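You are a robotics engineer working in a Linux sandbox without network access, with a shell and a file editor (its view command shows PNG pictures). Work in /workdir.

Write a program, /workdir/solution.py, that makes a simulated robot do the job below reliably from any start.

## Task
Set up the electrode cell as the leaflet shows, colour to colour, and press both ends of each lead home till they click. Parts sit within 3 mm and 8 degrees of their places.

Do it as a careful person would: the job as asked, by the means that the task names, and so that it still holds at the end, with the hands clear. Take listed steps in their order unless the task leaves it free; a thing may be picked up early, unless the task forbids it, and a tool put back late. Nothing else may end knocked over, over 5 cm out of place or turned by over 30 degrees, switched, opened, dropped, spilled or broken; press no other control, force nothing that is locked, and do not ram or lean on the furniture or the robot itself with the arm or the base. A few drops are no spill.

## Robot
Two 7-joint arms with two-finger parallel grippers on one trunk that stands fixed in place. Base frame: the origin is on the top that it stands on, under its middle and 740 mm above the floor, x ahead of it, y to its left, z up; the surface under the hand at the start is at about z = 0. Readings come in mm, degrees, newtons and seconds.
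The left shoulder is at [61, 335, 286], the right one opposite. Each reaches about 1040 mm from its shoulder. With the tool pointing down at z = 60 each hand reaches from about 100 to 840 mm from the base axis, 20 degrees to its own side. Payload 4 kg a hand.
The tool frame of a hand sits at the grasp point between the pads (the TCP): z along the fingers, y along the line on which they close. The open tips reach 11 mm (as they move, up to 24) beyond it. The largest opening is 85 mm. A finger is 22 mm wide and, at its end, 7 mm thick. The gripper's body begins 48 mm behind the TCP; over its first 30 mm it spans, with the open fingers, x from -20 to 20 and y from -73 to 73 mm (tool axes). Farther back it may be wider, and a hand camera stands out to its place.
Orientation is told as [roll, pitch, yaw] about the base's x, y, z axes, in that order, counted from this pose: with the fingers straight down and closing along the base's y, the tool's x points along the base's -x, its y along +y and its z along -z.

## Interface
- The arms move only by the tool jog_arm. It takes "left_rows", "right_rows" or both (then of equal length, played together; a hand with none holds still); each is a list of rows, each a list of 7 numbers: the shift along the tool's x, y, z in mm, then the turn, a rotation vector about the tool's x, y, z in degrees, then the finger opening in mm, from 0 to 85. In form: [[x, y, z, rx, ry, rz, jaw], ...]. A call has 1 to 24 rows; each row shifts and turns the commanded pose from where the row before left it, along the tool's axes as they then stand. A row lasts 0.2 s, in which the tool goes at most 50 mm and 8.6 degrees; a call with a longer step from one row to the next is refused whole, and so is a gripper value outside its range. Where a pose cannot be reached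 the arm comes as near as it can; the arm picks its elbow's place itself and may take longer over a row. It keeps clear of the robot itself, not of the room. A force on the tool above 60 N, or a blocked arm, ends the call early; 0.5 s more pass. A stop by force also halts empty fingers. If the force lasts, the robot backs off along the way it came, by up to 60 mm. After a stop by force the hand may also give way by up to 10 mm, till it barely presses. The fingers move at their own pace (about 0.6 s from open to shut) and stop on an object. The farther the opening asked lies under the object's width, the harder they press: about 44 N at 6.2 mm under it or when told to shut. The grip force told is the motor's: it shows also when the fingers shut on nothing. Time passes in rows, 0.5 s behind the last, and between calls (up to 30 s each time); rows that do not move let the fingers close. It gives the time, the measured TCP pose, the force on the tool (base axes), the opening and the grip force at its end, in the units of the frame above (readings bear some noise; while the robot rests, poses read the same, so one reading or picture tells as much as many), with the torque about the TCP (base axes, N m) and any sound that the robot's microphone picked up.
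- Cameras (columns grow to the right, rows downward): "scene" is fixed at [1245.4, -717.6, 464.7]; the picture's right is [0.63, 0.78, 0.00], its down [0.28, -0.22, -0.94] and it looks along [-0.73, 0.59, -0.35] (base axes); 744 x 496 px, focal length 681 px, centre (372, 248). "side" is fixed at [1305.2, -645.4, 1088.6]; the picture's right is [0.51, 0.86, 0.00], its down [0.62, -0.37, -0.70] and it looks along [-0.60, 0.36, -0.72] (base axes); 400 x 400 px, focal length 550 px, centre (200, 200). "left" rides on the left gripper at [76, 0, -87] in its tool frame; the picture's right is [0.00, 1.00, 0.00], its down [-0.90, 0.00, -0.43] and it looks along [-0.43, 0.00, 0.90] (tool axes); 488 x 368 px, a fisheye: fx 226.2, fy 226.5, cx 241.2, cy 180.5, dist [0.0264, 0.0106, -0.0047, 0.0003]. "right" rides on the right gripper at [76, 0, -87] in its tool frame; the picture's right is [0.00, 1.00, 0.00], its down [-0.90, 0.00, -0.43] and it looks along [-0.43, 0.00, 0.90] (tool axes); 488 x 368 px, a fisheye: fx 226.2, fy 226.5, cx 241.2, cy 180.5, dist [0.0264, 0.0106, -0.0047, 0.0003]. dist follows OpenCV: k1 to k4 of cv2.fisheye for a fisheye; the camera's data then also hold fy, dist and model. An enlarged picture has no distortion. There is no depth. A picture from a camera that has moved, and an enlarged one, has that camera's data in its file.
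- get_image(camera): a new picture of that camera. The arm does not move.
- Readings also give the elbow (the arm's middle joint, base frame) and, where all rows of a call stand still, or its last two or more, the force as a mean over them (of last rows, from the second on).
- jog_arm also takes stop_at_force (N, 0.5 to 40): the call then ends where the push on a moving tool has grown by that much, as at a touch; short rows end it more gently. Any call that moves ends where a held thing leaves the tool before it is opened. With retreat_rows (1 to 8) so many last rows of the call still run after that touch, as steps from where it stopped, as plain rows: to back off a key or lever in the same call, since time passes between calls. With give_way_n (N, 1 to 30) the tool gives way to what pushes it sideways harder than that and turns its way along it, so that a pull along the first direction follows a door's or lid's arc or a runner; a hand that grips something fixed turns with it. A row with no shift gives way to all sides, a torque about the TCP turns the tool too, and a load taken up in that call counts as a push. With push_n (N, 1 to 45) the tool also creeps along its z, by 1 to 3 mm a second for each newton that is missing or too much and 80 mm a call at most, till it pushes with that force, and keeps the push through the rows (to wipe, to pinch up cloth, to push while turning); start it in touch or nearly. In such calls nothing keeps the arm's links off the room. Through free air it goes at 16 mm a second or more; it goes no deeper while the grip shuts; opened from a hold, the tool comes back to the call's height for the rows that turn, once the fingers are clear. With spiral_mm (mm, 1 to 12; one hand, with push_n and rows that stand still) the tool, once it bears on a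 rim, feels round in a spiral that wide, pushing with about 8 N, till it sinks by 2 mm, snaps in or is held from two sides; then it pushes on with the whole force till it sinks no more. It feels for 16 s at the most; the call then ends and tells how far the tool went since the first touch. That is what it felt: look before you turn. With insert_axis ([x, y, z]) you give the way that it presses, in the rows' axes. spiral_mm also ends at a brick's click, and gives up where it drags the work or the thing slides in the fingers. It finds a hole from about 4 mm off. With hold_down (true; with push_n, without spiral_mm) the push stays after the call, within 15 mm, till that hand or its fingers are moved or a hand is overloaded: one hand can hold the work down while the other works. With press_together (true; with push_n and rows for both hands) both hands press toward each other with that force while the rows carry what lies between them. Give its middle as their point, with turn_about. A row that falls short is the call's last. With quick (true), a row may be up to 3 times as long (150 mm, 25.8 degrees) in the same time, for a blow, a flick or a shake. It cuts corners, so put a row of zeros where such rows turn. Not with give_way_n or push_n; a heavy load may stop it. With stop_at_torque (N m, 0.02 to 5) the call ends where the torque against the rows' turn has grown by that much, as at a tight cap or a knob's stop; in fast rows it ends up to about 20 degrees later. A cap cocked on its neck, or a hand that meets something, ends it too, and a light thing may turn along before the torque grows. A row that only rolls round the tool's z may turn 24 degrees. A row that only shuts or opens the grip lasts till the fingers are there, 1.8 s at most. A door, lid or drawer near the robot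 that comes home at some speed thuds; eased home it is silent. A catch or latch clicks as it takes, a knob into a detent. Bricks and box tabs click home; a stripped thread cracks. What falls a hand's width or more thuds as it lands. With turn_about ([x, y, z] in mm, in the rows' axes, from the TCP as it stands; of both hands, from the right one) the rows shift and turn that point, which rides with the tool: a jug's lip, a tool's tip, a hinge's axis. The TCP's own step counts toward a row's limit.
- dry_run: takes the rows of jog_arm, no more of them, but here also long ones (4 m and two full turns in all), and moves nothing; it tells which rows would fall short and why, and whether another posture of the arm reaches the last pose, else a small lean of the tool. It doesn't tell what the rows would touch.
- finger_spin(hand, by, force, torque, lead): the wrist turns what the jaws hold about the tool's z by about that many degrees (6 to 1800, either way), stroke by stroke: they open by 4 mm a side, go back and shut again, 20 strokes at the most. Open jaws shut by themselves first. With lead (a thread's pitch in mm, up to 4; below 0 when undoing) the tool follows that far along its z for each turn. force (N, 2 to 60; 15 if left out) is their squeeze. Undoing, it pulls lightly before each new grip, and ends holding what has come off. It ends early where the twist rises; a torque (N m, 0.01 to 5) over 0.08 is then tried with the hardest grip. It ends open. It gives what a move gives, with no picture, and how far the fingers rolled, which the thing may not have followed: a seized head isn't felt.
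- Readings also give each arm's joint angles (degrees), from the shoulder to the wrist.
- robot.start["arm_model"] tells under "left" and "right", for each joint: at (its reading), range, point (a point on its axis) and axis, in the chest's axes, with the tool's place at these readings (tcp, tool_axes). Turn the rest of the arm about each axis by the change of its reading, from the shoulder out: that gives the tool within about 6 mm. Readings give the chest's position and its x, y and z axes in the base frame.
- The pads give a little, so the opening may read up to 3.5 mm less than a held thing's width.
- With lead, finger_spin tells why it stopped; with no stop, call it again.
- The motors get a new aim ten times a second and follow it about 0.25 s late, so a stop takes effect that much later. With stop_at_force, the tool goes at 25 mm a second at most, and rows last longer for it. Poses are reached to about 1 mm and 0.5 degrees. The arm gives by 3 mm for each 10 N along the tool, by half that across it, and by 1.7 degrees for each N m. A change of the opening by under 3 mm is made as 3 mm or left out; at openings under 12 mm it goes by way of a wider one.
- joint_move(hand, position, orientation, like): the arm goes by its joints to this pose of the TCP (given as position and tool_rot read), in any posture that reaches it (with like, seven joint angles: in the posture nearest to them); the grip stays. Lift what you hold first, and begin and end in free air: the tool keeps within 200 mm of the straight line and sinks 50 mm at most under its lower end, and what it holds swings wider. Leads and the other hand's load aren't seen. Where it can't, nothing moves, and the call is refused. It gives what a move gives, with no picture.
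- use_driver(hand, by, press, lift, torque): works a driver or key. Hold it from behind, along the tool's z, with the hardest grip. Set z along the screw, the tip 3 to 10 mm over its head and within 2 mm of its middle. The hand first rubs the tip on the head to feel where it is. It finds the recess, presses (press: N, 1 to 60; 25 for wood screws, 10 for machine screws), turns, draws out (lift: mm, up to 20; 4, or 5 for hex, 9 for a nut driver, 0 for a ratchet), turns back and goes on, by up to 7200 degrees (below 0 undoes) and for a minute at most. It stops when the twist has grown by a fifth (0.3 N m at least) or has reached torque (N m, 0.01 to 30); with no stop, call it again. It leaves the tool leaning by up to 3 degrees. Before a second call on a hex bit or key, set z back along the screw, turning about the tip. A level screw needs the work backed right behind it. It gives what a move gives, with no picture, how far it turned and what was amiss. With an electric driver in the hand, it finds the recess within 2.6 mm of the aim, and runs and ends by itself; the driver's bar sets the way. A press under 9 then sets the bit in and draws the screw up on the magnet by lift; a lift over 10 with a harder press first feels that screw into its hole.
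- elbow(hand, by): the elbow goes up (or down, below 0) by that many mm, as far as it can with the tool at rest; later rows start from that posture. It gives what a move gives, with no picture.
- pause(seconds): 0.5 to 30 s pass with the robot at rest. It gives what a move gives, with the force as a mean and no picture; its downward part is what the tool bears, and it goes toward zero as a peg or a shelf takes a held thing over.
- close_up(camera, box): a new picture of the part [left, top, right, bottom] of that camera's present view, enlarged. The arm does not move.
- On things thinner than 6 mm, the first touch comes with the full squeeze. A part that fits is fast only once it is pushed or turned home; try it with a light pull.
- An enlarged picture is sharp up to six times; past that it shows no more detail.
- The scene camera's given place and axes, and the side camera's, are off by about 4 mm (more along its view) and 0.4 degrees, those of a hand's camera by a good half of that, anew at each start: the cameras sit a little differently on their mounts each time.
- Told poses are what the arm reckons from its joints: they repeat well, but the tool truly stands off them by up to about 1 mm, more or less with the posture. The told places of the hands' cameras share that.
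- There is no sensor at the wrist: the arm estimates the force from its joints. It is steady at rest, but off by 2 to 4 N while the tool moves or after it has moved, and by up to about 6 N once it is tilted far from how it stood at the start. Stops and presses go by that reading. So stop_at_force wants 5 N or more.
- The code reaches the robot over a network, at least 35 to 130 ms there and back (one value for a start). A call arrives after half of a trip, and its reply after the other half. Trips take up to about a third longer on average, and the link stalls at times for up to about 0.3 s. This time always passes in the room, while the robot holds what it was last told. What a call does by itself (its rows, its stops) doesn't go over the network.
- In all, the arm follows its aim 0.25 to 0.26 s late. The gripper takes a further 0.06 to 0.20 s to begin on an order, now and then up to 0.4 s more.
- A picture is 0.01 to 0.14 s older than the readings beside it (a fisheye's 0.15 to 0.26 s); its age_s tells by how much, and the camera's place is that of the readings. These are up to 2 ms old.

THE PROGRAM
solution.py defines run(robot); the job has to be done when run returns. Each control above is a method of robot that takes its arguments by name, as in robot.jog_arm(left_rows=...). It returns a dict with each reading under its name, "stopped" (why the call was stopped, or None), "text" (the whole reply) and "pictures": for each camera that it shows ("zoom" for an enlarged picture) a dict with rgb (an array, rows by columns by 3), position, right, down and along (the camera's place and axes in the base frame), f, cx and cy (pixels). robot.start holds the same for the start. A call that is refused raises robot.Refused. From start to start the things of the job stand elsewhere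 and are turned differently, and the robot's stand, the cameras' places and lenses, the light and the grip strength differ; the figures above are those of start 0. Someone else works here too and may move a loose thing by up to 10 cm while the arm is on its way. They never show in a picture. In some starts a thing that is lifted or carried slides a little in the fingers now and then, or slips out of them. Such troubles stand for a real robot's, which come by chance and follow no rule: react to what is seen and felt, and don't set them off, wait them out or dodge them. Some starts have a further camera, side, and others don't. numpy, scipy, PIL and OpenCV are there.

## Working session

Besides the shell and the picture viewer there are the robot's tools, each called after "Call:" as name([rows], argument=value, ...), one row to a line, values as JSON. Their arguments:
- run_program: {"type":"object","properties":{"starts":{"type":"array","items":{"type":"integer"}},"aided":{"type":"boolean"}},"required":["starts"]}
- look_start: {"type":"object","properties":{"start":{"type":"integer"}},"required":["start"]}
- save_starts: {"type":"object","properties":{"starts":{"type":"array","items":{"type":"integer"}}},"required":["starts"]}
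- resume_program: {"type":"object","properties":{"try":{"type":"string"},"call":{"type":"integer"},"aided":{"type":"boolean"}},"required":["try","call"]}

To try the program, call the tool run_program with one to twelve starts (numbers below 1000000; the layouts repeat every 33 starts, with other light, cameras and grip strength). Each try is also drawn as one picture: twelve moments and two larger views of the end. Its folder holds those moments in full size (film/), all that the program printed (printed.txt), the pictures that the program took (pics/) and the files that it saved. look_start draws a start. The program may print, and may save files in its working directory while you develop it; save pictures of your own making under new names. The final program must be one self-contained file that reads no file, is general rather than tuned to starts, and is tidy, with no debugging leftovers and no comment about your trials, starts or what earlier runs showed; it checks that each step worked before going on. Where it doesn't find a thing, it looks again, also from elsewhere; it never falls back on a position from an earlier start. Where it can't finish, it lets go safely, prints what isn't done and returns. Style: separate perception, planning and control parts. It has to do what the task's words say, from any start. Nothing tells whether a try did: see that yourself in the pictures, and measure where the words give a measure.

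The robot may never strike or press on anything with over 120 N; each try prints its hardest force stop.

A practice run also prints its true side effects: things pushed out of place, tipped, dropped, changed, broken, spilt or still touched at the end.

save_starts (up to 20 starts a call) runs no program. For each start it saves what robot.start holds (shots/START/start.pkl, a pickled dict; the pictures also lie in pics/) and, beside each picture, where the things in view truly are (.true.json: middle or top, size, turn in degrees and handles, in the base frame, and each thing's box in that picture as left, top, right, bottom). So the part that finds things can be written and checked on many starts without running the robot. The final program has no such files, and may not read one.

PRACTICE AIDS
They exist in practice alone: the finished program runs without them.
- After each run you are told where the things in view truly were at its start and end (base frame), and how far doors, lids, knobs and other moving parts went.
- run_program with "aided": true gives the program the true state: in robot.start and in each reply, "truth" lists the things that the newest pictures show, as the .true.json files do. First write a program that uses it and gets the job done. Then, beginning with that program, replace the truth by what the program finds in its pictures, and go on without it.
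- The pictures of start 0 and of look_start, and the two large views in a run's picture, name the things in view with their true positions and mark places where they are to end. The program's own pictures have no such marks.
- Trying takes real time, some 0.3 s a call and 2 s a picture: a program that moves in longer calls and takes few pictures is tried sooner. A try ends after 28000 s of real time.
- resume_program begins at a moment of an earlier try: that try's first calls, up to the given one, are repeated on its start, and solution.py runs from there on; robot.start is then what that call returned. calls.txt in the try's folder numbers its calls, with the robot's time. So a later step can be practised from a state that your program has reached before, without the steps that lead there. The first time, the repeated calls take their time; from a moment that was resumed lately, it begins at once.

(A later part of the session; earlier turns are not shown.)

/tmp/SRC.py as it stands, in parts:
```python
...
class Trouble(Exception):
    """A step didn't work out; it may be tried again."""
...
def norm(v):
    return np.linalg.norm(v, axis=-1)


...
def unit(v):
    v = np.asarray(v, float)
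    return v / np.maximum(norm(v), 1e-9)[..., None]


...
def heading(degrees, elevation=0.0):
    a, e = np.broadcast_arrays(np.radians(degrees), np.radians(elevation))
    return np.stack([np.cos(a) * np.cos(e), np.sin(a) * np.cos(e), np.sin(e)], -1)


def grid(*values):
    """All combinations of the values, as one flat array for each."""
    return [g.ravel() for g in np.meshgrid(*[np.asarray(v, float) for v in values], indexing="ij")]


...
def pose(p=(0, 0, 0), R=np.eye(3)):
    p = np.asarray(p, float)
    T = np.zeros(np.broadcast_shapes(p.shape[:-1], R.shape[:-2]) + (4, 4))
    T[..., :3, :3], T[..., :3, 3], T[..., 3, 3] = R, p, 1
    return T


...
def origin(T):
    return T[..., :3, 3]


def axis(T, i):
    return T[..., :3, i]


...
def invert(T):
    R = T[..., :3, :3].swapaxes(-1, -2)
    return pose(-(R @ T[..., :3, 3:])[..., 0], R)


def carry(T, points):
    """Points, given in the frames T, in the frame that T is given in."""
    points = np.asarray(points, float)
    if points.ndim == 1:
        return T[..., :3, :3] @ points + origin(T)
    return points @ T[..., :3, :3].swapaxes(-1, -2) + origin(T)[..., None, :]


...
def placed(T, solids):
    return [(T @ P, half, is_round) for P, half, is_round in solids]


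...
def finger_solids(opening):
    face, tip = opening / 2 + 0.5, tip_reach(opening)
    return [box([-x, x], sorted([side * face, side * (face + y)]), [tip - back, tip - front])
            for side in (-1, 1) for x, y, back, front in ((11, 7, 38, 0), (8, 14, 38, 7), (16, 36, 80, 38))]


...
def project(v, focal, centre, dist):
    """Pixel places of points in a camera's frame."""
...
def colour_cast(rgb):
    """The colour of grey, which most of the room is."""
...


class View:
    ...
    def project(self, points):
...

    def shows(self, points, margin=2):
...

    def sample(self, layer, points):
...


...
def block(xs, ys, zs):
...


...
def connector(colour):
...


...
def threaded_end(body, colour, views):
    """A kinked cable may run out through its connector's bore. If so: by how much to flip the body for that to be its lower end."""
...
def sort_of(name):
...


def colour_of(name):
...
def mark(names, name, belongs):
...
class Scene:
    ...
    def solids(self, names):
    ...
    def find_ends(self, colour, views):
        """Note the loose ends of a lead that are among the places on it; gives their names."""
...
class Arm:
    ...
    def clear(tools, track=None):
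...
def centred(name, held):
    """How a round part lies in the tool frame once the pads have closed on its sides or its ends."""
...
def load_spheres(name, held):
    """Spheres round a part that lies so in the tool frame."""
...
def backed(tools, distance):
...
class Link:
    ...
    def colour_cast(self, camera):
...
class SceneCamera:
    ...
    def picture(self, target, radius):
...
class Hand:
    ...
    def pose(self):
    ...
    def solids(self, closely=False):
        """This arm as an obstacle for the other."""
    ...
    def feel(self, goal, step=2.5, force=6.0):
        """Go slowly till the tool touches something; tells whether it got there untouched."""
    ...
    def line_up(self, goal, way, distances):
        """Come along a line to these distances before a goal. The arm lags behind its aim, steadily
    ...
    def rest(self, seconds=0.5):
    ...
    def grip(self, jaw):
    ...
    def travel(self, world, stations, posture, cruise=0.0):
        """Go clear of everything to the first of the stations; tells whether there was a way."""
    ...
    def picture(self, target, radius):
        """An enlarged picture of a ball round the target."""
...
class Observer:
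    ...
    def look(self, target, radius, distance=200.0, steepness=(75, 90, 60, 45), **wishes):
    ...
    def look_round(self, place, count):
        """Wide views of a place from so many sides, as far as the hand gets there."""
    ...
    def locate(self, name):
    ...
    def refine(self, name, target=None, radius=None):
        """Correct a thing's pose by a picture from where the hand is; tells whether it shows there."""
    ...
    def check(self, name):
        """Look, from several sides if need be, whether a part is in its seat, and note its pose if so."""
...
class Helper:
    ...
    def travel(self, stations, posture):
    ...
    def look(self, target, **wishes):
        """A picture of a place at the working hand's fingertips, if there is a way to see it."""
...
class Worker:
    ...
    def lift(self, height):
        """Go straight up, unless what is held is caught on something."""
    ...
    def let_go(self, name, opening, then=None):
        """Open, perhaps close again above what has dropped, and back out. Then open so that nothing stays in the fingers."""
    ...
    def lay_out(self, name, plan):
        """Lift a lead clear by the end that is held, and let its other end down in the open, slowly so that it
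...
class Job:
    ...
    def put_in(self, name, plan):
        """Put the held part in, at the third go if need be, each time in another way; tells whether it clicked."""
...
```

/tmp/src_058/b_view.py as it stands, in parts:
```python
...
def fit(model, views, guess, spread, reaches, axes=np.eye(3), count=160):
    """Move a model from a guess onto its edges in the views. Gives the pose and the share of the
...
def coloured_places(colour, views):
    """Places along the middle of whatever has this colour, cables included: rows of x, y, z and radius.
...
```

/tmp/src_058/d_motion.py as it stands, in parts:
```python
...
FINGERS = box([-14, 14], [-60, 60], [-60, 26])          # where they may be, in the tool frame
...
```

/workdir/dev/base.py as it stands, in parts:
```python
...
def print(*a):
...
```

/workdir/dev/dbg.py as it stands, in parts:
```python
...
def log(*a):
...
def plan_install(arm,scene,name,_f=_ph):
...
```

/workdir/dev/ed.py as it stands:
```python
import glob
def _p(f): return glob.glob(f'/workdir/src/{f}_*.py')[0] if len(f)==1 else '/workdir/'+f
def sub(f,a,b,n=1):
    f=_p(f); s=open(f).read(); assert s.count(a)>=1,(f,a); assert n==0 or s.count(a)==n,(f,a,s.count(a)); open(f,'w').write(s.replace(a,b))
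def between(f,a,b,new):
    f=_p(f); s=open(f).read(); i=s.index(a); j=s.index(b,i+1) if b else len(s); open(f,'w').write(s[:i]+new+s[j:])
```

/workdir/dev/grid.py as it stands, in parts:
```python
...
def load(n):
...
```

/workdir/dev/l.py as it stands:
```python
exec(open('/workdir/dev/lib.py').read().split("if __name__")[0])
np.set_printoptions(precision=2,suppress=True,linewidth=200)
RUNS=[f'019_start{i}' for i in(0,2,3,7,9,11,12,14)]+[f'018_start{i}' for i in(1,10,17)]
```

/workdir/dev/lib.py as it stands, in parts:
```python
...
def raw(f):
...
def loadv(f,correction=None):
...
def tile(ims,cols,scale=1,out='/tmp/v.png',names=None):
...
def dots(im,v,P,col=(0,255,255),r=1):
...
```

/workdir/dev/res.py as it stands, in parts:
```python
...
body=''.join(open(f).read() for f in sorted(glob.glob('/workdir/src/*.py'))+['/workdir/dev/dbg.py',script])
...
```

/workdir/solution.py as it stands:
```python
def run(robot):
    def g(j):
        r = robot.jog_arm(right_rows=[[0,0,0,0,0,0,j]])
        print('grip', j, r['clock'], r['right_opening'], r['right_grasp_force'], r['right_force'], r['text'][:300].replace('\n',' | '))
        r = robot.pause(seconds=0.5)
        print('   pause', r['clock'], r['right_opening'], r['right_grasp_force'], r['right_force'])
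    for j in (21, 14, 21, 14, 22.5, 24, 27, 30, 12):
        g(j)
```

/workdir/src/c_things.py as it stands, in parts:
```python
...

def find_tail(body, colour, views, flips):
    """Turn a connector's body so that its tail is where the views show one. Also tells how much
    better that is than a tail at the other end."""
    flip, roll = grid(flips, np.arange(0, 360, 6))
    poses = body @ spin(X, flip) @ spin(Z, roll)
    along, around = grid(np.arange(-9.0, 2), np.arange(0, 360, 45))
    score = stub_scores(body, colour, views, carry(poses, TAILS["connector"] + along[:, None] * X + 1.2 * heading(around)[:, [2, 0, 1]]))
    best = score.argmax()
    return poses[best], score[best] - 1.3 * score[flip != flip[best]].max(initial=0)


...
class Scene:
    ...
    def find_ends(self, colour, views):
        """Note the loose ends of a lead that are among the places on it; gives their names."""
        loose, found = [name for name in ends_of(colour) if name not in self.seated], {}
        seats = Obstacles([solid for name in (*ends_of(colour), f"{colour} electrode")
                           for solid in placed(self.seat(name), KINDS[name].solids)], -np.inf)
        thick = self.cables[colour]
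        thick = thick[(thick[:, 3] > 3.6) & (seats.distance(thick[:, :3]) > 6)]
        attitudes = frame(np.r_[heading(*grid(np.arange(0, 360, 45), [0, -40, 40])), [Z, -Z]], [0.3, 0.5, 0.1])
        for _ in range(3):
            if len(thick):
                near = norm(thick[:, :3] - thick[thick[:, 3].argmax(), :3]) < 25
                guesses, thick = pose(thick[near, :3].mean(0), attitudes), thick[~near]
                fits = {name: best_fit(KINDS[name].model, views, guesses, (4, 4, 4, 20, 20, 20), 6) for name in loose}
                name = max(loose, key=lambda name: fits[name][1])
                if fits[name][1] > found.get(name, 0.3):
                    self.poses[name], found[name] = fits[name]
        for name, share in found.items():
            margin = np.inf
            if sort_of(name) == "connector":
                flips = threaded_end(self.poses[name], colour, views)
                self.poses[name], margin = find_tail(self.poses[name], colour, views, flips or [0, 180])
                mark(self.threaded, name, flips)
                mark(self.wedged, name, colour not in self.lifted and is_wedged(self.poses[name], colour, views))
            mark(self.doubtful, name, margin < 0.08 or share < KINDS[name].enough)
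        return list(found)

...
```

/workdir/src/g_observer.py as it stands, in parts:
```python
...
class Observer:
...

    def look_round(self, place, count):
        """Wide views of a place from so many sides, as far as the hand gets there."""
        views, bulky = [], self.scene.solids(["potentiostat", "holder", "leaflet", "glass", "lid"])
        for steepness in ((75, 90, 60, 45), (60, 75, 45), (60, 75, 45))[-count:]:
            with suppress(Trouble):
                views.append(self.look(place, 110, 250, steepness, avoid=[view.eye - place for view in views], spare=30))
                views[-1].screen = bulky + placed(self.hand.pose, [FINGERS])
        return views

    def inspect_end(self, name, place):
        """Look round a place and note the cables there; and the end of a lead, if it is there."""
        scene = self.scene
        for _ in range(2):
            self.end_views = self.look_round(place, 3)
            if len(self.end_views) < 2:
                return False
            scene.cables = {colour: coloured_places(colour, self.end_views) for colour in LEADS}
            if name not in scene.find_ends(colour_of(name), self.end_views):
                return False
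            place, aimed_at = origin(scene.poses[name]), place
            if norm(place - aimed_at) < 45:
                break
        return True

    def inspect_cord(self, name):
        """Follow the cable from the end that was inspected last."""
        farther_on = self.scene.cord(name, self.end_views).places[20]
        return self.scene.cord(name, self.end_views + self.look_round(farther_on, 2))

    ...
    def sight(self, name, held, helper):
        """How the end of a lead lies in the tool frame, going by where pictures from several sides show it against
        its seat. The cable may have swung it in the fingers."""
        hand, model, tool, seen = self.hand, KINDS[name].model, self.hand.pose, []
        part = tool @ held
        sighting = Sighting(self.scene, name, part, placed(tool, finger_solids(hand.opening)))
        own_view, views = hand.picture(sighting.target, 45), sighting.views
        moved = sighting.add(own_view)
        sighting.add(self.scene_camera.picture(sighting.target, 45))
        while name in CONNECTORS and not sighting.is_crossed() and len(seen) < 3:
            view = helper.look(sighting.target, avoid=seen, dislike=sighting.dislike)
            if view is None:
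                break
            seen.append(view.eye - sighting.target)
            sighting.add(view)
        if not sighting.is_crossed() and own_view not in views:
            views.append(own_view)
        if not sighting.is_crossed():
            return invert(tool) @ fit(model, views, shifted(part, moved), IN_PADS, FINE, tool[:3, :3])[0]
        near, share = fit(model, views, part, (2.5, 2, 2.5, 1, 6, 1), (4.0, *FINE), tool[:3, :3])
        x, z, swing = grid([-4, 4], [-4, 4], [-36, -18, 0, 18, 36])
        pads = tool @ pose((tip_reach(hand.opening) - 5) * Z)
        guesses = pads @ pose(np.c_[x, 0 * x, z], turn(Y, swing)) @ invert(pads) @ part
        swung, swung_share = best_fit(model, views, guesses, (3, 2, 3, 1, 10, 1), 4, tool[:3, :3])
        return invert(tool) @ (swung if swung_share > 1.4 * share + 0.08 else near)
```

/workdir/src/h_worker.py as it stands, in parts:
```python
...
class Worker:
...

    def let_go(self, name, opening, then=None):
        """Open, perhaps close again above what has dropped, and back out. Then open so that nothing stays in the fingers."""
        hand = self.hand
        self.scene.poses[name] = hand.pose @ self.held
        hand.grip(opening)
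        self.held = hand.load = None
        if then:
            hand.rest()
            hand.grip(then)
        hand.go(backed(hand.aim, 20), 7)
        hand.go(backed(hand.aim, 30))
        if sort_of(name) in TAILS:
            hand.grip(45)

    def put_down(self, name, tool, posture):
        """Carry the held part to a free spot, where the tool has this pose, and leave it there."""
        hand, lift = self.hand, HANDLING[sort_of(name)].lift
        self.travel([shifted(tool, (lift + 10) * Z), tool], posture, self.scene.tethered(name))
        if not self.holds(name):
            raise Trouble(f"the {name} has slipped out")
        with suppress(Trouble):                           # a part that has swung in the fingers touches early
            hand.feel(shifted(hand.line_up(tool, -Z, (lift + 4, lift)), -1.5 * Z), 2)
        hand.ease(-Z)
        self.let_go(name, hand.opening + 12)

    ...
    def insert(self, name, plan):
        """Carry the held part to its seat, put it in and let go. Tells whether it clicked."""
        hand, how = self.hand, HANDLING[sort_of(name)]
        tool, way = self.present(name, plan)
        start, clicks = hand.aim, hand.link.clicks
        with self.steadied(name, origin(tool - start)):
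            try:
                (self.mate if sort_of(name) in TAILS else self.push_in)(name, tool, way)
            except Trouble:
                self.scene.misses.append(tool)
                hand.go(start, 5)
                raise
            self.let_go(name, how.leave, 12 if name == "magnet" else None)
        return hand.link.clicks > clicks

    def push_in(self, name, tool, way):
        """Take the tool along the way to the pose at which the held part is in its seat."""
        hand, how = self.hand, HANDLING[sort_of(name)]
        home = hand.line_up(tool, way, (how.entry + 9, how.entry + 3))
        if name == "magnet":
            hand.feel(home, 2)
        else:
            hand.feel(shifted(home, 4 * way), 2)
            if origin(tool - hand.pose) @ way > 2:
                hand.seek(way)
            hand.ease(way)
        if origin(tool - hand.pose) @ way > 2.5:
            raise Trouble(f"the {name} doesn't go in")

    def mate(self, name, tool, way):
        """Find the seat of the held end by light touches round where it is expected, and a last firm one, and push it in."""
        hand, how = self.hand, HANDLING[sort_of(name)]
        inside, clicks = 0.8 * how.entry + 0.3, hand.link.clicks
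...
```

View /tmp/v.png

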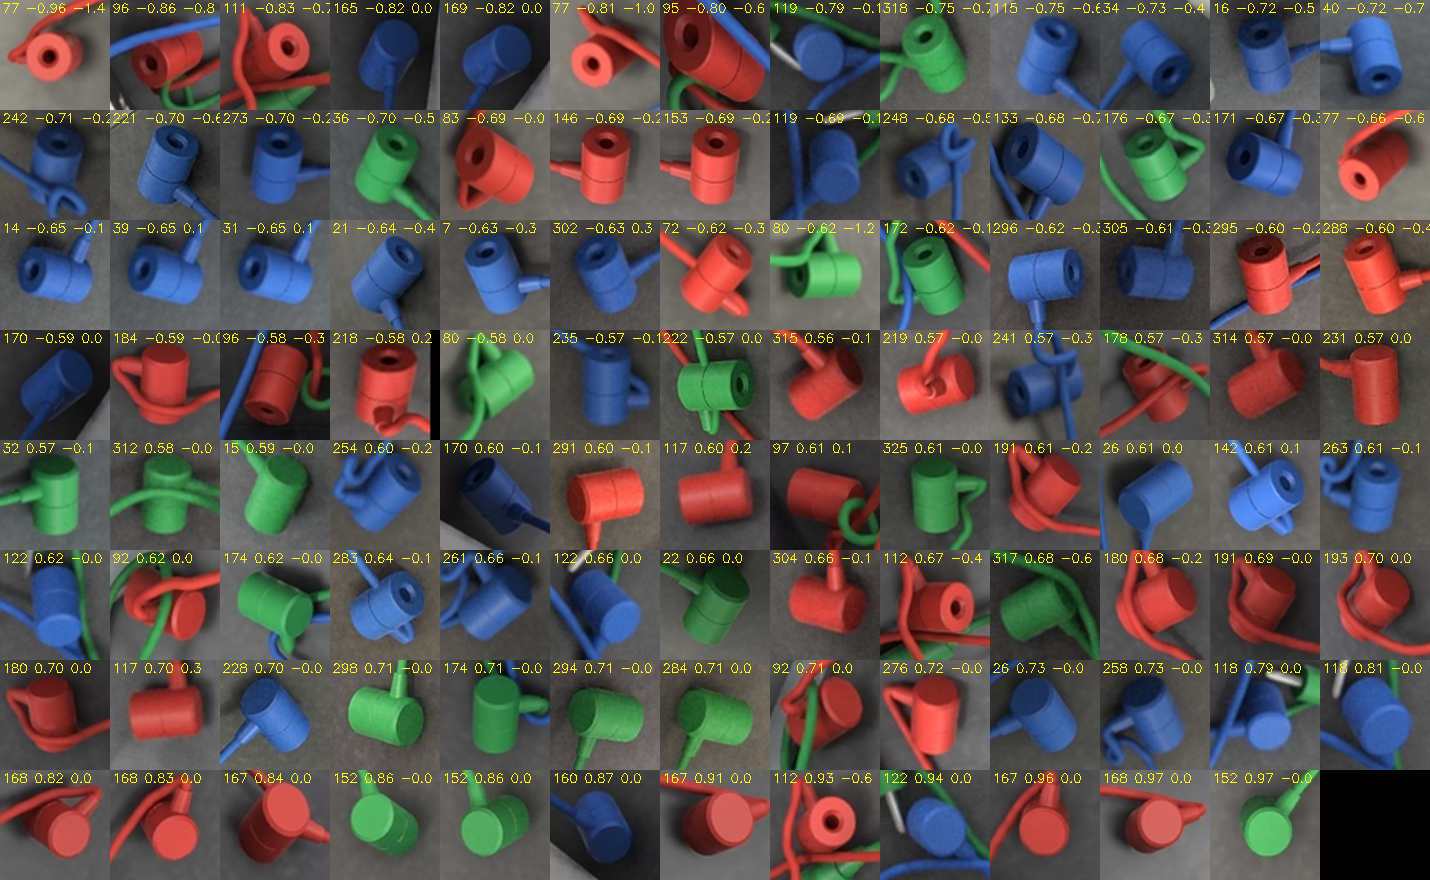

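```bash
cd /workdir && cat > dev/t63.py <<'E'
exec(open('/workdir/dev/l.py').read())
D=pickle.load(open('/tmp/conn.pkl','rb'))
def feature(body,colour,v):
    facing=unit(v.eye-origin(body))@axis(body,2); face=body@pose(np.sign(facing)*10.5*Z)
    bearing,radius=grid(np.arange(0,360,20),[0.8,1.6,2.4,3.0,4.6,5.6])
    dx,dy=grid([-1,0,1],[-1,0,1])
    P=carry(face,heading(bearing)*radius[:,None]+np.c_[dx,dy,0*dx][:,None])
    L=np.log(v.sample(0,P)+5); C=v.sample(LOOKS[colour][0],P)
    ring=radius>4
    depth=np.percentile(L[:,ring],12,axis=1)-np.percentile(L[:,~ring],20,axis=1)
    rough=np.percentile(L[:,~ring],90,axis=1)-np.percentile(L[:,~ring],10,axis=1)
    return facing,depth.max(),rough.min(),np.median(C[:,ring])
R=np.array([[feature(T,colour_of(name),loadv(f)) for f in F] for F,name,T in D]); pickle.dump(R,open('/tmp/conn_r2.pkl','wb'))
A=R.reshape(-1,4)
for col in (1,2):
  for lo,hi in [(-1,-.7),(-.7,-.55),(-.55,-.45),(-.45,-.35),(-.35,-.25),(.25,.35),(.35,.45),(.45,.55),(.55,.7),(.7,1)]:
    s=(A[:,0]>lo)&(A[:,0]<=hi)&(A[:,3]>0.7); print(lo,hi,s.sum(),np.percentile(A[s,col],[0,5,15,25,50,75,85,95,100]))
E
python3 dev/t63.py; cat dev/res.py; cat dev/x18.py
```

```text
-1 -0.7 16 [-0.05 -0.04  0.38  0.54  0.77  0.99  1.23  1.54  1.74]
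-0.7 -0.55 31 [-0.06 -0.03  0.21  0.3   0.56  0.73  0.81  0.94  1.34]
-0.55 -0.45 66 [-0.07 -0.04  0.1   0.17  0.3   0.38  0.48  0.53  0.59]
-0.45 -0.35 64 [-0.15 -0.1  -0.04  0.01  0.2   0.28  0.36  0.5   0.58]
-0.35 -0.25 78 [-0.13 -0.1  -0.06 -0.03  0.04  0.15  0.17  0.26  0.32]
0.25 0.35 93 [-0.2  -0.09 -0.07 -0.05 -0.03 -0.01  0.01  0.03  0.16]
0.35 0.45 80 [-0.1  -0.08 -0.06 -0.04 -0.02 -0.    0.01  0.01  0.19]
0.45 0.55 58 [-0.1  -0.07 -0.06 -0.05 -0.03 -0.02 -0.01  0.17  0.26]
0.55 0.7 35 [-0.25 -0.1  -0.07 -0.06 -0.03  0.14  0.36  0.51  1.08]
0.7 1 25 [-0.3  -0.06 -0.04 -0.03 -0.02 -0.01 -0.01  0.    1.47]
-1 -0.7 16 [0.06 0.07 0.57 0.74 0.95 1.03 1.27 1.41 1.58]
-0.7 -0.55 31 [0.06 0.17 0.39 0.5  0.62 0.78 0.92 1.1  1.24]
-0.55 -0.45 66 [0.04 0.07 0.31 0.35 0.43 0.5  0.58 0.66 0.74]
-0.45 -0.35 64 [0.02 0.08 0.18 0.22 0.32 0.39 0.42 0.53 0.61]
-0.35 -0.25 78 [0.06 0.11 0.13 0.15 0.2  0.27 0.32 0.39 0.49]
0.25 0.35 93 [0.03 0.04 0.05 0.05 0.08 0.11 0.17 0.28 0.51]
0.35 0.45 80 [0.02 0.03 0.04 0.05 0.06 0.08 0.1  0.12 0.3 ]
0.45 0.55 58 [0.01 0.04 0.04 0.05 0.06 0.08 0.09 0.2  0.59]
0.55 0.7 35 [0.01 0.02 0.03 0.05 0.1  0.41 0.52 0.66 0.77]
0.7 1 25 [0.01 0.01 0.01 0.01 0.02 0.06 0.07 0.16 1.07]
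# res.py RUN_START DUMPNUMBER script.py : solution.py that goes on from the state of that dump; script defines go(job)
import sys,glob,pickle,base64,numpy as np,subprocess
r,n,script=sys.argv[1:4]; run=glob.glob('/workdir/runs/*'+r.replace('_','_start'))[0]; st=int(r.split('_')[1])
d=pickle.load(open(glob.glob(f'{run}/v/v{int(n):04d}_*.pkl')[0],'rb')); d.pop('pic')
try: s=pickle.load(open(f'{run}/v/start.pk','rb'))
except FileNotFoundError:
    s=pickle.load(open(f'/workdir/shots/{st}/start.pkl','rb'))
s={k:s[k] for k in('arm_model','chest position','chest axes','pictures')}
for p in s['pictures'].values(): p['rgb']=p['rgb'].shape if hasattr(p['rgb'],'shape') else p['rgb']
blob=base64.b64encode(pickle.dumps((d,s,int(n)),4)).decode()
body=''.join(open(f).read() for f in sorted(glob.glob('/workdir/src/*.py'))+['/workdir/dev/dbg.py',script])
open('/workdir/solution.py','w').write(body+f'''
import base64
class Fake:
    def __init__(s,robot,start): s.robot,s.start=robot,start
    def __getattr__(s,k): return getattr(s.robot,k)
def _run(robot):
    d,s,n=pickle.loads(base64.b64decode("{blob}"))
    for p in s['pictures'].values(): p['rgb']=np.zeros(p['rgb'],np.uint8)
    job=Job(Fake(robot,{{**robot.start,**robot.pause(seconds=0.5),**s}})); COUNT[0]=n+2
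    job.hand.correction,job.hand.cast=d['correction'],d['cast']; S=job.scene
    S.poses.update(d['poses']); S.seated=set(d['seated'])
    for name in S.seated: S.unrack(name)
    for k,v in d.get('scene',{{}}).items(): setattr(S,k,v)
    if d.get('far') is not None: job.observer.scene_camera.correction=d['far']
    S.other_arm=job.helper.hand.solids()
    job.observer.calibrated=True; go(job)
''')
def go(job):
    job.helper.hand.cast=job.hand.link.colour_cast(job.helper.hand.name); job.scene.lifted.add('blue')
    job.install(['blue connector'])
```

```bash
cd /workdir && cat > /tmp/e.py <<'E'
exec(open('/workdir/dev/ed.py').read())
sub('c','''def find_tail(body''','''def bore_vote(body, colour, views):
    """How clearly the views show a hole in a connector's lower end or none in its upper one; below 0 if it is the reverse."""
    bearing, radius = grid(np.arange(0, 360, 20), [0.8, 1.6, 2.4, 3.0, 4.6, 5.6])
    vote, rim = 0.0, radius > 4
    for view in views:
        facing = unit(view.eye - origin(body)) @ axis(body, 2)
        places = carry(body, heading(bearing) * radius[:, None] + block([-1, 0, 1], [-1, 0, 1], [np.copysign(10.5, facing)])[:, None])
        shade = np.log(view.sample(0, places) + 5)
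        depth = np.max(np.percentile(shade[:, rim], 12, axis=1) - np.percentile(shade[:, ~rim], 20, axis=1))
        if np.median(view.sample(LOOKS[colour][0], places[:, rim]) * view.shows(places[:, rim])) > 0.7:
            vote -= np.interp(facing, [-0.55, -0.35, 0.35, 0.55], [-1, 0, 0, 1]) * np.clip(10 * depth - 0.8, -1, 2)
    return vote


def find_tail(body''')
E
python3 /tmp/e.py; cat > dev/t64.py <<'E'
exec(open('/workdir/dev/l.py').read())
D=pickle.load(open('/tmp/conn.pkl','rb')); ims=[];names=[];votes=[]
for k,(F,name,T) in enumerate(D):
    V=[loadv(f) for f in F]; vote=bore_vote(T,colour_of(name),V); votes.append(vote)
    if vote<-0.3:
        v=max(V,key=lambda v:abs(unit(v.eye-origin(T))@axis(T,2))); p=origin(T); x,y=v.project(p); s=v.focal[0]/norm(p-v.eye)*21
        im=dots(v.rgb.copy(),v,carry(T,-10.5*Z+7*heading(np.arange(0,360,45))),r=1)
        M=np.array([[s/65,0,x-s],[0,s/65,y-s]]); ims.append(cv2.warpAffine(im,M,(130,130),flags=cv2.WARP_INVERSE_MAP|cv2.INTER_CUBIC)); names.append(f"{k} {vote:.1f} {threaded_end(T,colour_of(name),V) and 'T'}")
tile(ims,10,1,names=names); print(len(ims), np.histogram(votes,[-9,-1,-.7,-.3,.3,.7,1,9])[0])
E
python3 dev/t64.py
```

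```text
20 [ 14   1   5 103  61  34 115]
```

View /tmp/v.png

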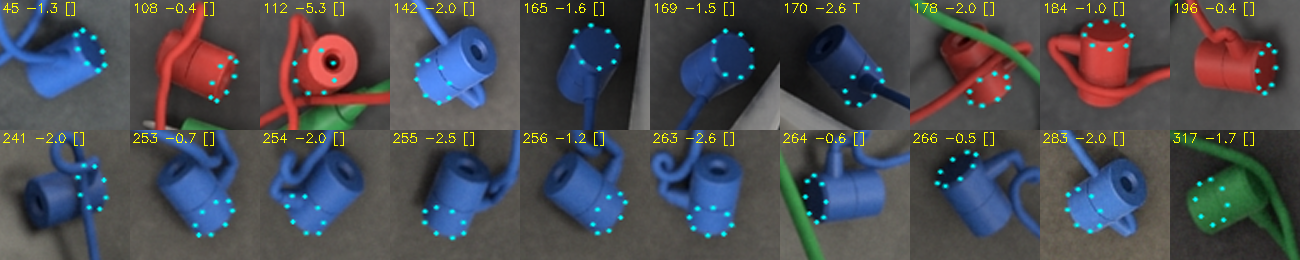

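```bash
cd /workdir && cp -r src /tmp/src_060 && cat > /tmp/e.py <<'E'
exec(open('/workdir/dev/ed.py').read())
sub('c','''                flips = threaded_end(self.poses[name], colour, views)
                self.poses[name], margin = find_tail(self.poses[name], colour, views, flips or [0, 180])
                mark(self.threaded, name, flips)
''','''                vote = bore_vote(self.poses[name], colour, views)
                ends = [0, 180] if abs(vote) < 0.7 else [180 * (vote < 0)]
                flips = [flip for flip in threaded_end(self.poses[name], colour, views) if flip in ends or abs(vote) < 1.4]
                self.poses[name], margin = find_tail(self.poses[name], colour, views, flips or ends)
                mark(self.threaded, name, flips)
''')
between('g','    def look_round','    def inspect_end','''    def look_round(self, place, count, steepness=(60, 75, 45), **wishes):
        """Wide views of a place from so many sides, as far as the hand gets there; the first of three is steep."""
        views, bulky = [], self.scene.solids(["potentiostat", "holder", "leaflet", "glass", "lid"])
        for slopes in ((75, 90, 60, 45), steepness, steepness)[-count:]:
            with suppress(Trouble):
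                views.append(self.look(place, 110, 250, slopes, avoid=[view.eye - place for view in views], spare=30, **wishes))
                views[-1].screen = bulky + placed(self.hand.pose, [FINGERS])
        return views

''')
sub('g','''            if norm(place - aimed_at) < 45:
                break
        return True
''','''            if norm(place - aimed_at) < 45:
                break
        T = scene.poses[name]
        if name in CONNECTORS and abs(bore_vote(T, colour, self.end_views)) < 0.9:
            self.end_views += self.look_round(place, 1, (45, 60), dislike=lambda ways: 20 * (1 - abs(ways @ axis(T, 2))))
            scene.find_ends(colour, self.end_views)
        return True
''')
sub('g','''        scene = self.scene
        for _ in range(2):
            self.end_views = self.look_round(place, 3)
            if len(self.end_views) < 2:
                return False
            scene.cables = {colour: coloured_places(colour, self.end_views) for colour in LEADS}
            if name not in scene.find_ends(colour_of(name), self.end_views):''','''        scene, colour = self.scene, colour_of(name)
        for _ in range(2):
            self.end_views = self.look_round(place, 3)
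            if len(self.end_views) < 2:
                return False
            scene.cables = {lead: coloured_places(lead, self.end_views) for lead in LEADS}
            if name not in scene.find_ends(colour, self.end_views):''')
between('h','    def let_go','    def put_down','''    def let_go(self, name, opening):
        """Open and back out. Then open so that no cable stays in the fingers."""
        hand = self.hand
        self.scene.poses[name] = hand.pose @ self.held
        hand.grip(opening)
        self.held = hand.load = None
        hand.go(backed(hand.aim, 20), 7)
        hand.go(backed(hand.aim, 30))
        if sort_of(name) in TAILS:
            hand.grip(45)

    def drop_magnet(self):
        """The glass leaves the fingers barely room to open: close them again to feel whether the magnet has dropped."""
        hand, how = self.hand, HANDLING["magnet"]
        for wider in (0, 4, 9, 9):
            hand.grip(how.leave + wider)
            hand.rest()
            hand.grip(how.hold - 2)
            if hand.opening < how.hold + 2:
                return
            hand.go(backed(hand.aim, wider / 3))
        raise Trouble("the magnet stays in the fingers")

''')
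sub('h','''            self.let_go(name, how.leave, 12 if name == "magnet" else None)''','''            self.let_go(name, hand.jaw if name == "magnet" else how.leave)''')
sub('h','''            raise Trouble(f"the {name} doesn't go in")

    def mate''','''            raise Trouble(f"the {name} doesn't go in")
        if name == "magnet":
            self.drop_magnet()

    def mate''')
E
python3 /tmp/e.py; sed -n '/^def plan_view/,/^def \|^$/p' src/d_motion.py | head -50; sed -n '/^def coloured_places/,/^class\|^def trace/p' src/b_view.py
cat > dev/t65.py <<'E'
exec(open('/workdir/dev/l.py').read())
out=[]
for run in sorted(glob.glob('/workdir/runs/06[0]_start*')+glob.glob('/workdir/runs/055_start*')):
    for f in sorted(glob.glob(run+'/v/v*_sight-*-connector.pkl')):
        d=raw(f); name=' '.join(os.path.basename(f)[6:-4].split('-')[1:])
        if d['held'] is None or name not in d['truth']: continue
        v=loadv(f); T=d['tool']@d['held']
        if norm(origin(T)-d['truth'][name]['centre'])>12: continue
        v.screen=placed(d['tool'],finger_solids(d['opening']))
        T=fit(KINDS[name].model,[v],T,IN_PADS,FINE)[0]
        out.append((round(bore_vote(T,colour_of(name),[v]),1),d['truth'][name]['tilt'],run[-12:],os.path.basename(f)[1:5]))
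print(len(out),[o for o in out if o[0]<0 or o[1]>60])
E
python3 dev/t65.py
```

```text
def plan_view(arm, world, q, target, distance, steepness=(90, 75, 60), avoid=(), dislike=None, spare=18.0):
    """Hand poses and postures to see a target from, best first, and not along the ways to avoid.
    What is to dislike about other ways is told by a function."""
    bearing, elevation, roll = grid(np.arange(0, 360, 30), steepness, np.arange(0, 360, 30))
    way = heading(bearing, elevation)
    cost = abs(elevation - steepness[0]) / (25 if len(steepness) > 2 else 3)
    keep = world.in_sight(target + way * distance, target, spare) & ((elevation < 90) | (bearing == 0))
    for other in avoid:
        keep &= angle(way, other) > 28
    way, roll, cost = way[keep], roll[keep], cost[keep]
    if dislike and len(way):
        ways, which = np.unique(way, axis=0, return_inverse=True)
        cost += dislike(ways)[which.ravel()]
    R = frame(-way, X) @ turn(Z, roll) @ turn(Y, np.interp(distance, [200, 250, 380], [17, 7, 3]))
    tools = pose(target + way * distance - R @ origin(CAMERA), R)
    room = world.room(tools, hand_spheres(85))
    tools, cost = tools[room > 14], cost[room > 14]
    if not len(tools):
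        return []
    postures, strain = arm.best_postures(tools[:, None], world)
    cost += strain + abs(postures - q).max(-1) * 1.2
    return [(tools[i], postures[i]) for i in np.argsort(cost)[:4] if np.isfinite(cost[i])]
def coloured_places(colour, views):
    """Places along the middle of whatever has this colour, cables included: rows of x, y, z and radius.
    Every view has to show the colour at such a place, unless it is hidden from it."""
    depths, places, radii = [colour_depth(view, colour) for view in views], [], []
    for view, depth in zip(views, depths):
        row, column = np.argwhere((depth > 1) & (depth > ndimage.maximum_filter(depth, 3) - 0.6))[::2].T
        rays = np.c_[(np.c_[column, row] + 0.5 - view.centre) / view.focal, np.ones(len(row))] @ view.camera[:3, :3].T
        lines = view.eye + rays[:, None] * ((np.arange(1, 165, 1.5) - view.eye[2]) / rays[:, 2:])[..., None]
        sizes = np.maximum(depth_at(views, depths, lines), 0)
        best = np.sqrt(np.minimum(sizes, depth[row, column, None] / 1.5)).sum(0).argmax(1)
        places.append(lines[np.arange(len(best)), best])
        radii.append(sizes[:, np.arange(len(best)), best])
    places, radii = np.concatenate(places), np.concatenate(radii, 1)
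    shown = radii > 0.3
    rows = np.c_[places, np.where(shown, radii, np.inf).min(0)][(shown | hidden(views, places)).all(0) & (shown.sum(0) > 1)]
    rows = rows[np.argsort(-rows[:, 3])]
    rows = rows[np.unique(rows[:, :3] // 3, axis=0, return_index=True)[1]]
    return rows[(norm(rows[:, None, :3] - rows[:, :3]) < 8).sum(1) > 2]


class Cord(NamedTuple):
72 [(np.float64(-0.3), 5, '/055_start76', '0430'), (np.float64(-1.0), 5, '/055_start94', '0785'), (np.float64(-0.2), 13, '060_start116', '0565'), (np.float64(-2.0), 173, '060_start125', '1254'), (np.float64(-2.0), 179, '060_start125', '1268'), (np.float64(-0.3), 10, '060_start130', '0651')]
```

```bash
cd /workdir && cat > /tmp/e.py <<'E'
exec(open('/workdir/dev/ed.py').read())
sub('g','''        moved = sighting.add(own_view)
''','''        moved = sighting.add(own_view)
        if name in CONNECTORS and bore_vote(fit(model, [own_view], part, IN_PADS, FINE)[0], colour_of(name), [own_view]) < -1.4:
            raise Trouble(f"the {name} is upside down")
''')
E
python3 /tmp/e.py; grep -n "def inspect_end" -B3 -A3 dev/dbg.py | head; sed -n 1,200p dev/dbg.py | cut -c1-200 | head -120
cat > dev/x30.py <<'E'
GAPE,BACK,FORCE=22,0,20
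def go(job):
    S,hand,W=job.scene,job.hand,job.worker; name='red connector'
    job.helper.hand.cast=hand.link.colour_cast(job.helper.hand.name); S.lifted|=set(LEADS); S.misses.clear()
    job.observer.locate(name)
    T=S.poses[name]; own=S.cables['red']; loc=carry(invert(T),own[:,:3]); s=(norm(loc)<45)&(own[:,3]<=3.6)
    print('T',np.round(T[:3],2).tolist()); print(np.round(loc[s]).astype(int).tolist())
    S.cables['red']=own[norm(loc)>45]
    plan=plan_install(hand.arm,S,name); tool=backed(T@plan.grasp,BACK)
    hand.grip(GAPE); W.travel([backed(tool,HOVER),tool],plan.pick_posture); job.observer.refine(name)
    hand.feel(hand.line_up(tool,axis(tool,2),(36,20)),2.5,FORCE); print('gap',gap(hand.pose,tool),hand.force)
    hand.picture(origin(T),35); hand.grip(5); print('opening',hand.opening,hand.force); hand.picture(origin(T),35)
    held=centred(name,invert(hand.pose)@S.poses[name]); W.width=15; W.lift(35); hand.picture(origin(hand.pose@held),35)
    W.held,W.source,hand.load=held,(tool,plan.pick_posture),load_spheres(name,held); del S.poses[name]
    print('opening',hand.opening)
    W.lay_out(name,plan); print('clicked',job.put_in(name,plan),job.observer.check(name))
E
python3 dev/res.py 060_115 1174 dev/x30.py
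```

```text
# ---- dev harness ----
import pickle, builtins, time, os, functools, traceback
np.set_printoptions(precision=1,suppress=True,linewidth=200)
def log(*a):
    with open('log.txt','a') as f: builtins.print(*a,file=f)
T0=time.time(); LIMIT=[1700,75]
TAG=['']; COUNT=[0]; TRUTH={}; CLOCK=[0]
_call=Link.call
def call(self,control,**kw):
    if COUNT[0]>LIMIT[0] or time.time()-T0>LIMIT[1]*60: raise RuntimeError('dev limit')
    try: r=_call(self,control,**kw)
    except Trouble as e:
        log('> REFUSED',e)
        if control!='joint_move': raise RuntimeError(str(e))
        raise
    COUNT[0]+=1; CLOCK[0]=r.get('clock',CLOCK[0])
    for t in r.get('truth',[]) or []: TRUTH[t['name']]=dict(t,n=COUNT[0])
    extra=[x[:150] for x in r['text'].split('\n') if x and not x.startswith(('left_','right_','chest','clock','right joints','left joints'))] if control not in('get_image','close_up') else []
    h=kw.get('hand') or ('left' if 'left_rows' in kw else 'right')
    if control in('jog_arm','joint_move'):
        opts={k:(np.round(v,2).tolist() if k=='insert_axis' else v) for k,v in kw.items() if k not in('left_rows','right_rows','hand','position','orientation','like')}
        log(f"  #{COUNT[0]} t{r['clock']} {control[:5]} {h[0]}{len(kw.get(h+'_rows',[]))}",r[h+'_position'],np.round(r[h+'_tool_rot']).astype(int).tolist(),'F',r[h+'_force'],'o',r[h+'_opening'],opts o
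    return r
Link.call=call
_view=Hand.view
def view(self,picture):
    v=_view(self,picture)
    n=f"v{COUNT[0]:04d}_{TAG[0].replace(' ','-')}"
    os.makedirs('v',exist_ok=True)
    pic={k:x for k,x in picture.items() if k!='rgb'}; pic['png']=cv2.imencode('.png',picture['rgb'][...,::-1],[cv2.IMWRITE_PNG_COMPRESSION,1])[1]
    pickle.dump(dict(pic=pic,hand=self.name,tool=self.pose,opening=self.opening,correction=self.correction,cast=self.cast,truth=dict(TRUTH),clock=CLOCK[0],
        far=WORKER[0].observer.scene_camera.correction if WORKER else None,poses=dict(SCENE[0].poses) if SCENE else {},seated=set(SCENE[0].seated) if SCENE else set(),held=getattr(WORKER[0],'held',Non
    return v
Hand.view=view
SCENE=[]; WORKER=[]
_ji=Job.__init__
def ji(self,robot):
    os.makedirs('v',exist_ok=True); s={k:robot.start[k] for k in('arm_model','chest position','chest axes')}
    s['pictures']={k:{**p,'rgb':p['rgb'].shape} for k,p in robot.start['pictures'].items()}; pickle.dump(s,open('v/start.pk','wb'))
    _ji(self,robot); SCENE.append(self.scene); WORKER.append(self.worker)
    pickle.dump(s,open('v/start.pk','wb'))
    for t in robot.start.get('truth',[]): TRUTH[t['name']]=dict(t,n=0)
Job.__init__=ji
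def scene_pic(link,target,radius,tag,cam='scene'):
    p=link.robot.start['pictures'][cam]; v=(target-p['position'])@frame(p['along'],p['right']); c=np.array([p['cx'],p['cy']])+p['f']*v[:2]/v[2]; h=p['f']*radius/v[2]
    r=link.call('close_up',camera=cam,box=[int(x) for x in (*np.maximum(c-h,0),*np.minimum(c+h,[744,496]))])['pictures']['zoom']
    pic={k:x for k,x in r.items() if k!='rgb'}; pic['png']=cv2.imencode('.png',r['rgb'][...,::-1])[1]; W=WORKER[0]
    pickle.dump(dict(pic=pic,hand=cam,tool=W.hand.pose,opening=W.hand.opening,correction=np.eye(4),cast=np.ones(3),truth=dict(TRUTH),clock=CLOCK[0],poses=dict(SCENE[0].poses),seated=set(SCENE[0].seate
TN={'holder':'electrode holder','glass':'glass cell','magnet':'stirring magnet','lid':'cell lid','yellow electrode':'yellow gas tube'}
def tr(name):
    t=TRUTH.get(TN.get(name,name))
    return f"true#{t['n']} {np.array(t['centre']).astype(int).tolist()} y{t['yaw']:.0f} t{t['tilt']}" if t else ''
def fmt(x):
    if isinstance(x,np.ndarray) and x.shape!=(4,4): return str(x) if x.shape==(3,) else ''
    if isinstance(x,Cord): return 'z'+str(x.places[::4,2].round().astype(int).tolist())+' e'+str(np.minimum(x.errors[::4],9).round().astype(int).tolist())
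    if isinstance(x,Hoist): return f'Hoist({x.cost:.1f}'+(')' if x.tool is None else f' at {origin(x.tool)} hang {x.hang:.0f} to {origin(x.touchdown)})')
    if isinstance(x,Plan): return f"Plan({x.cost:.1f})" if x.grasp is None else f"Plan({x.cost:.1f} tilt {np.degrees(np.arctan2(x.grasp[2,0],-x.grasp[2,2])):.0f} G{origin(x.grasp)} to {fmt(x.goal)})"
    if isinstance(x,np.ndarray) and x.shape==(4,4): return f"{origin(x)}z{np.round(axis(x,2),2).tolist()}y{np.degrees(np.arctan2(x[1,0],x[0,0])):.1f}"
    if isinstance(x,(float,np.floating)): return f"{x:.2f}"
    if isinstance(x,list): return f'[{len(x)}]'
    if isinstance(x,tuple): return ' '.join(map(fmt,x))
    return str(x)[:60]
DEPTH=[0]
def trace(owner,fn,tag=True,pose_=True,pre=False):
    f=getattr(owner,fn) if owner else globals()[fn]
    def g(*a,**k):
        name=next((x for x in a if isinstance(x,str)),''); old=TAG[0]; P=SCENE[0].poses if SCENE else {}; was=P.get(name)
        if tag: TAG[0]=f"{fn}-{name}"
        if pre: log('>'+' '*DEPTH[0]+f"#{COUNT[0]} {fn} {name} ...")
        DEPTH[0]+=1; t=time.process_time()
        try: r=f(*a,**k)
        except Trouble as e:
            log('>'+' '*(DEPTH[0]-1)+f"#{COUNT[0]} {fn} {name} TROUBLE {e}",tr(name)); raise
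        except Exception as e:
            log('>'+' '*(DEPTH[0]-1)+f"#{COUNT[0]} {fn} {name} EXC {e!r}",[f'{f.name}:{f.lineno}' for f in traceback.extract_tb(e.__traceback__)][-4:]); raise
        finally: DEPTH[0]-=1; TAG[0]=old
        now=P.get(name); t=time.process_time()-t
        log('>'+' '*DEPTH[0]+f"#{COUNT[0]} {fn} {name}",'' if r is None else '= '+fmt(r),*([fmt(now),f"d{origin(now)-origin(was)}" if was is not None and now is not was else '',tr(name)] if pose_ and 
        return r
    setattr(owner,fn,g) if owner else globals().__setitem__(fn,g)
for fn in('inspect','inspect_end','inspect_cord','sight','align_scene_camera','refine','in_hand','survey','calibrate','check','find_sockets'):
    if hasattr(Observer,fn): trace(Observer,fn)
for fn in('take','insert','let_go','put_down','drag','press_home','fetch','hoist','lay_out','tether'):
    if hasattr(Worker,fn): trace(Worker,fn,pose_=fn=='let_go')
trace(Helper,'unthread',False,False)
for fn in('attempt','shake_out'):
    if hasattr(Job,fn): trace(Job,fn,pose_=False)
trace(Helper,'park',False,False); trace(Hand,'hold_down',False,False)
for fn in('plan_install','plan_fetch','plan_hoist','plan_nudge','find_leaflet'):
    if fn in globals(): trace(None,fn,False,False)
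_sk=Observer.sketch
def sk(self,names,*a,**k):
    _sk(self,names,*a,**k)
    for n in names: log('> sketch',n,fmt(self.scene.poses.get(n)),tr(n))
Observer.sketch=sk
_fit=fit
def fit(*a,**k):
    r=_fit(*a,**k)
    if traceback.extract_stack(limit=2)[0].name not in('best_fit','<genexpr>','<listcomp>','calibrate'): log(f'>      share {r[1]:.2f}')
    return r
_lu=Hand.line_up
def lu(self,goal,way,d):
    a=_lu(self,goal,way,d); e=origin(self.pose-goal); GOAL[0]=goal; return a
Hand.line_up=lu
GOAL=[None]; CURVE=[]
_pr=Hand.press
def pr(self,goal,way,idle,*a):
    g=self.go; cur=[]
    def note(): F=self.force-idle; cur.append(f"{origin(goal-self.pose)@way:.1f}:{-F@way:.0f}"+(f"/{norm(F-way*(F@way)):.0f}" if norm(F-way*(F@way))>4 else '')+('!' if 'heard' in self.link.reply['text
    def go(*a,**k): r=g(*a,**k); note(); return r
    note(); self.go=go; e=origin(self.pose-goal)
    try: r=_pr(self,goal,way,idle,*a)
    finally: del self.go
    log('>     press',e-way*(e@way),' '.join(cur[-9:])); return r
Hand.press=pr
_sp=SceneCamera.picture
def sp(self,target,radius):
    c=self.link.close_up; got=[]; self.link.close_up=lambda *a:(got.append(c(*a)),got[0])[1]
```

Call:
resume_program(try="060_start115", call=1174, aided=true)

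```text
start 115: the program ran to its end; ended at 1886 s after 1 calls; force stops 0; side effects: none; picture: runs/062_start115/film.png
truly, at the start (base frame, mm): glass cell middle [276.0, -17.0, 30.0], turned 99.0 degrees; stirring magnet middle [428.0, 7.0, 6.0], turned 158.0 degrees; cell lid middle [478.0, -284.0, 11.0], turned 48.0 degrees; green electrode middle [267.0, -226.0, 51.0], turned 9.0 degrees; red electrode middle [188.0, -239.0, 51.0], turned 9.0 degrees; blue electrode middle [306.0, -219.0, 51.0], turned 9.0 degrees; yellow gas tube middle [227.0, -232.0, 52.0], turned 9.0 degrees; green connector middle [622.0, -16.0, 8.0], turned 152.0 degrees; green plug middle [714.0, -291.0, 6.0], turned -109.0 degrees; red connector middle [587.0, -324.0, 7.0], turned -156.0 degrees; red plug middle [811.0, -239.0, 6.0], turned 118.0 degrees; blue connector middle [481.0, 6.0, 8.0], turned 51.0 degrees; blue plug middle [733.0, -85.0, 6.0], turned 82.0 degrees; leaflet middle [480.0, 166.0, 133.0], turned -7.0 degrees; potentiostat middle [530.0, -118.0, 56.0], turned 0.0 degrees; blue lead middle [648.0, -50.0, 5.0]
truly, at the end (base frame, mm): glass cell middle [457.0, -119.0, 65.0], turned 109.0 degrees; stirring magnet middle [456.0, -119.0, 45.0], turned 125.0 degrees; cell lid middle [457.0, -108.0, 98.0], turned -1.0 degrees; green electrode middle [444.0, -133.0, 106.0], turned 71.0 degrees; red electrode middle [470.0, -133.0, 106.0], turned -104.0 degrees; blue electrode middle [471.0, -106.0, 106.0], turned -19.0 degrees; yellow gas tube middle [444.0, -106.0, 107.0], turned -79.0 degrees; green connector middle [441.0, -135.0, 148.0], turned -151.0 degrees; green plug middle [362.0, -369.0, 6.0], turned 112.0 degrees; red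 connector middle [581.0, -255.0, 6.0], turned 10.0 degrees; red plug middle [498.0, -156.0, 41.0], turned 13.0 degrees; blue connector middle [472.0, -103.0, 148.0], turned 70.0 degrees; blue plug middle [403.0, -280.0, 6.0], turned 144.0 degrees; potentiostat middle [531.0, -122.0, 56.0], turned -2.0 degrees; red lead middle [510.0, -206.0, 22.0]; green lead middle [462.0, -241.0, 49.0]
EXC RuntimeError('dev limit')
```

```bash
cd /workdir && sed -i 's/^    d,s,n=pickle.loads/    globals()["T0"]=time.time(); d,s,n=pickle.loads/' dev/res.py && python3 dev/res.py 060_115 1174 dev/x30.py && grep -n "T0" solution.py | cut -c1-120; ls -la --time-style=full-iso runs/062_start115 | head
```

```text
2635:T0=time.time(); LIMIT=[1700,75]
2639:    if COUNT[0]>LIMIT[0] or time.time()-T0>LIMIT[1]*60: raise RuntimeError('dev limit')
2812:    globals()["T0"]=time.time(); d,s,n=pickle.loads(base64.b64decode("gASVHigAAAAAAAB9lCiMBGhhbmSUjAVyaWdodJSMBHRvb
total 1668
drwxr-xr-x   5 agent agent    4096 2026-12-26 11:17:20.035926124 +0000 .
drwxr-xr-x 188 agent agent    4096 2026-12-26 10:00:23.036133468 +0000 ..
-rw-r--r--   1 agent agent   23911 1970-01-01 00:00:00.000000000 +0000 calls.txt
drwxr-xr-x   2 agent agent    4096 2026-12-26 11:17:20.019926125 +0000 film
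-rw-r--r--   1 agent agent 1487580 1970-01-01 00:00:00.000000000 +0000 film.png
-rw-r--r--   1 agent agent     161 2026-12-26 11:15:37.095294046 +0000 log.txt
drwxr-xr-x   2 agent agent    4096 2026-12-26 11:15:35.451422313 +0000 pics
-rw-r--r--   1 agent agent      30 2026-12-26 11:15:37.094993459 +0000 printed.txt
-rw-r--r--   1 agent agent  163406 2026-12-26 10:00:23.043460289 +0000 solution.py
```

Call:
resume_program(try="060_start115", call=1174, aided=true)

```text
start 115: the program ran to its end; ended at 1943 s after 33 calls; force stops 0; side effects: none; picture: runs/063_start115/film.png
truly, at the start (base frame, mm): glass cell middle [276.0, -17.0, 30.0], turned 99.0 degrees; stirring magnet middle [428.0, 7.0, 6.0], turned 158.0 degrees; cell lid middle [478.0, -284.0, 11.0], turned 48.0 degrees; green electrode middle [267.0, -226.0, 51.0], turned 9.0 degrees; red electrode middle [188.0, -239.0, 51.0], turned 9.0 degrees; blue electrode middle [306.0, -219.0, 51.0], turned 9.0 degrees; yellow gas tube middle [227.0, -232.0, 52.0], turned 9.0 degrees; green connector middle [622.0, -16.0, 8.0], turned 152.0 degrees; green plug middle [714.0, -291.0, 6.0], turned -109.0 degrees; red connector middle [587.0, -324.0, 7.0], turned -156.0 degrees; red plug middle [811.0, -239.0, 6.0], turned 118.0 degrees; blue connector middle [481.0, 6.0, 8.0], turned 51.0 degrees; blue plug middle [733.0, -85.0, 6.0], turned 82.0 degrees; leaflet middle [480.0, 166.0, 133.0], turned -7.0 degrees; potentiostat middle [530.0, -118.0, 56.0], turned 0.0 degrees; blue lead middle [648.0, -50.0, 5.0]
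truly, at the end (base frame, mm): glass cell middle [457.0, -119.0, 65.0], turned 109.0 degrees; stirring magnet middle [456.0, -119.0, 45.0], turned 125.0 degrees; cell lid middle [457.0, -108.0, 98.0], turned -1.0 degrees; green electrode middle [444.0, -133.0, 106.0], turned 71.0 degrees; red electrode middle [470.0, -133.0, 106.0], turned -104.0 degrees; blue electrode middle [471.0, -106.0, 106.0], turned -19.0 degrees; yellow gas tube middle [444.0, -106.0, 107.0], turned -79.0 degrees; green connector middle [441.0, -135.0, 148.0], turned -151.0 degrees; green plug middle [362.0, -368.0, 6.0], turned 112.0 degrees; red connector middle [578.0, -233.0, 6.0], turned 23.0 degrees; red plug middle [498.0, -156.0, 41.0], turned 13.0 degrees; blue connector middle [472.0, -103.0, 148.0], turned 70.0 degrees; blue plug middle [403.0, -280.0, 6.0], turned 144.0 degrees; blue lead middle [419.0, -143.0, 67.0]; green lead middle [462.0, -240.0, 48.0]; potentiostat middle [531.0, -122.0, 56.0], turned -2.0 degrees
T [[0.94, 0.31, 0.15, 579.96], [0.15, 0.04, -0.99, -255.37], [-0.32, 0.95, -0.01, 6.07]]
[[-41, -17, 2], [-38, -16, 1], [-34, -15, 0], [-35, -15, 0], [-34, -15, 0], [-33, -13, 0], [-31, -14, -1], [-29, -12, -1], [-29, -12, -1], [-26, -11, -2], [-24, -10, -2], [-23, -10, -2], [-19, -7, -3], [-17, -6, -3], [-17, -5, -3], [-15, -4, -3], [-15, -4, -3], [-12, -2, -4], [-11, 0, -4], [-10, 2, -5], [-9, 3, -5], [15, 0, 3]]
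gap (np.float64(1.308233611535363), np.float64(0.3548455110184389)) [-0.3 -3.5  3.1]
opening 5.3 [-0.2 -2.4  1.9]
opening 5.3
EXC Trouble('the red connector has slipped out')
```

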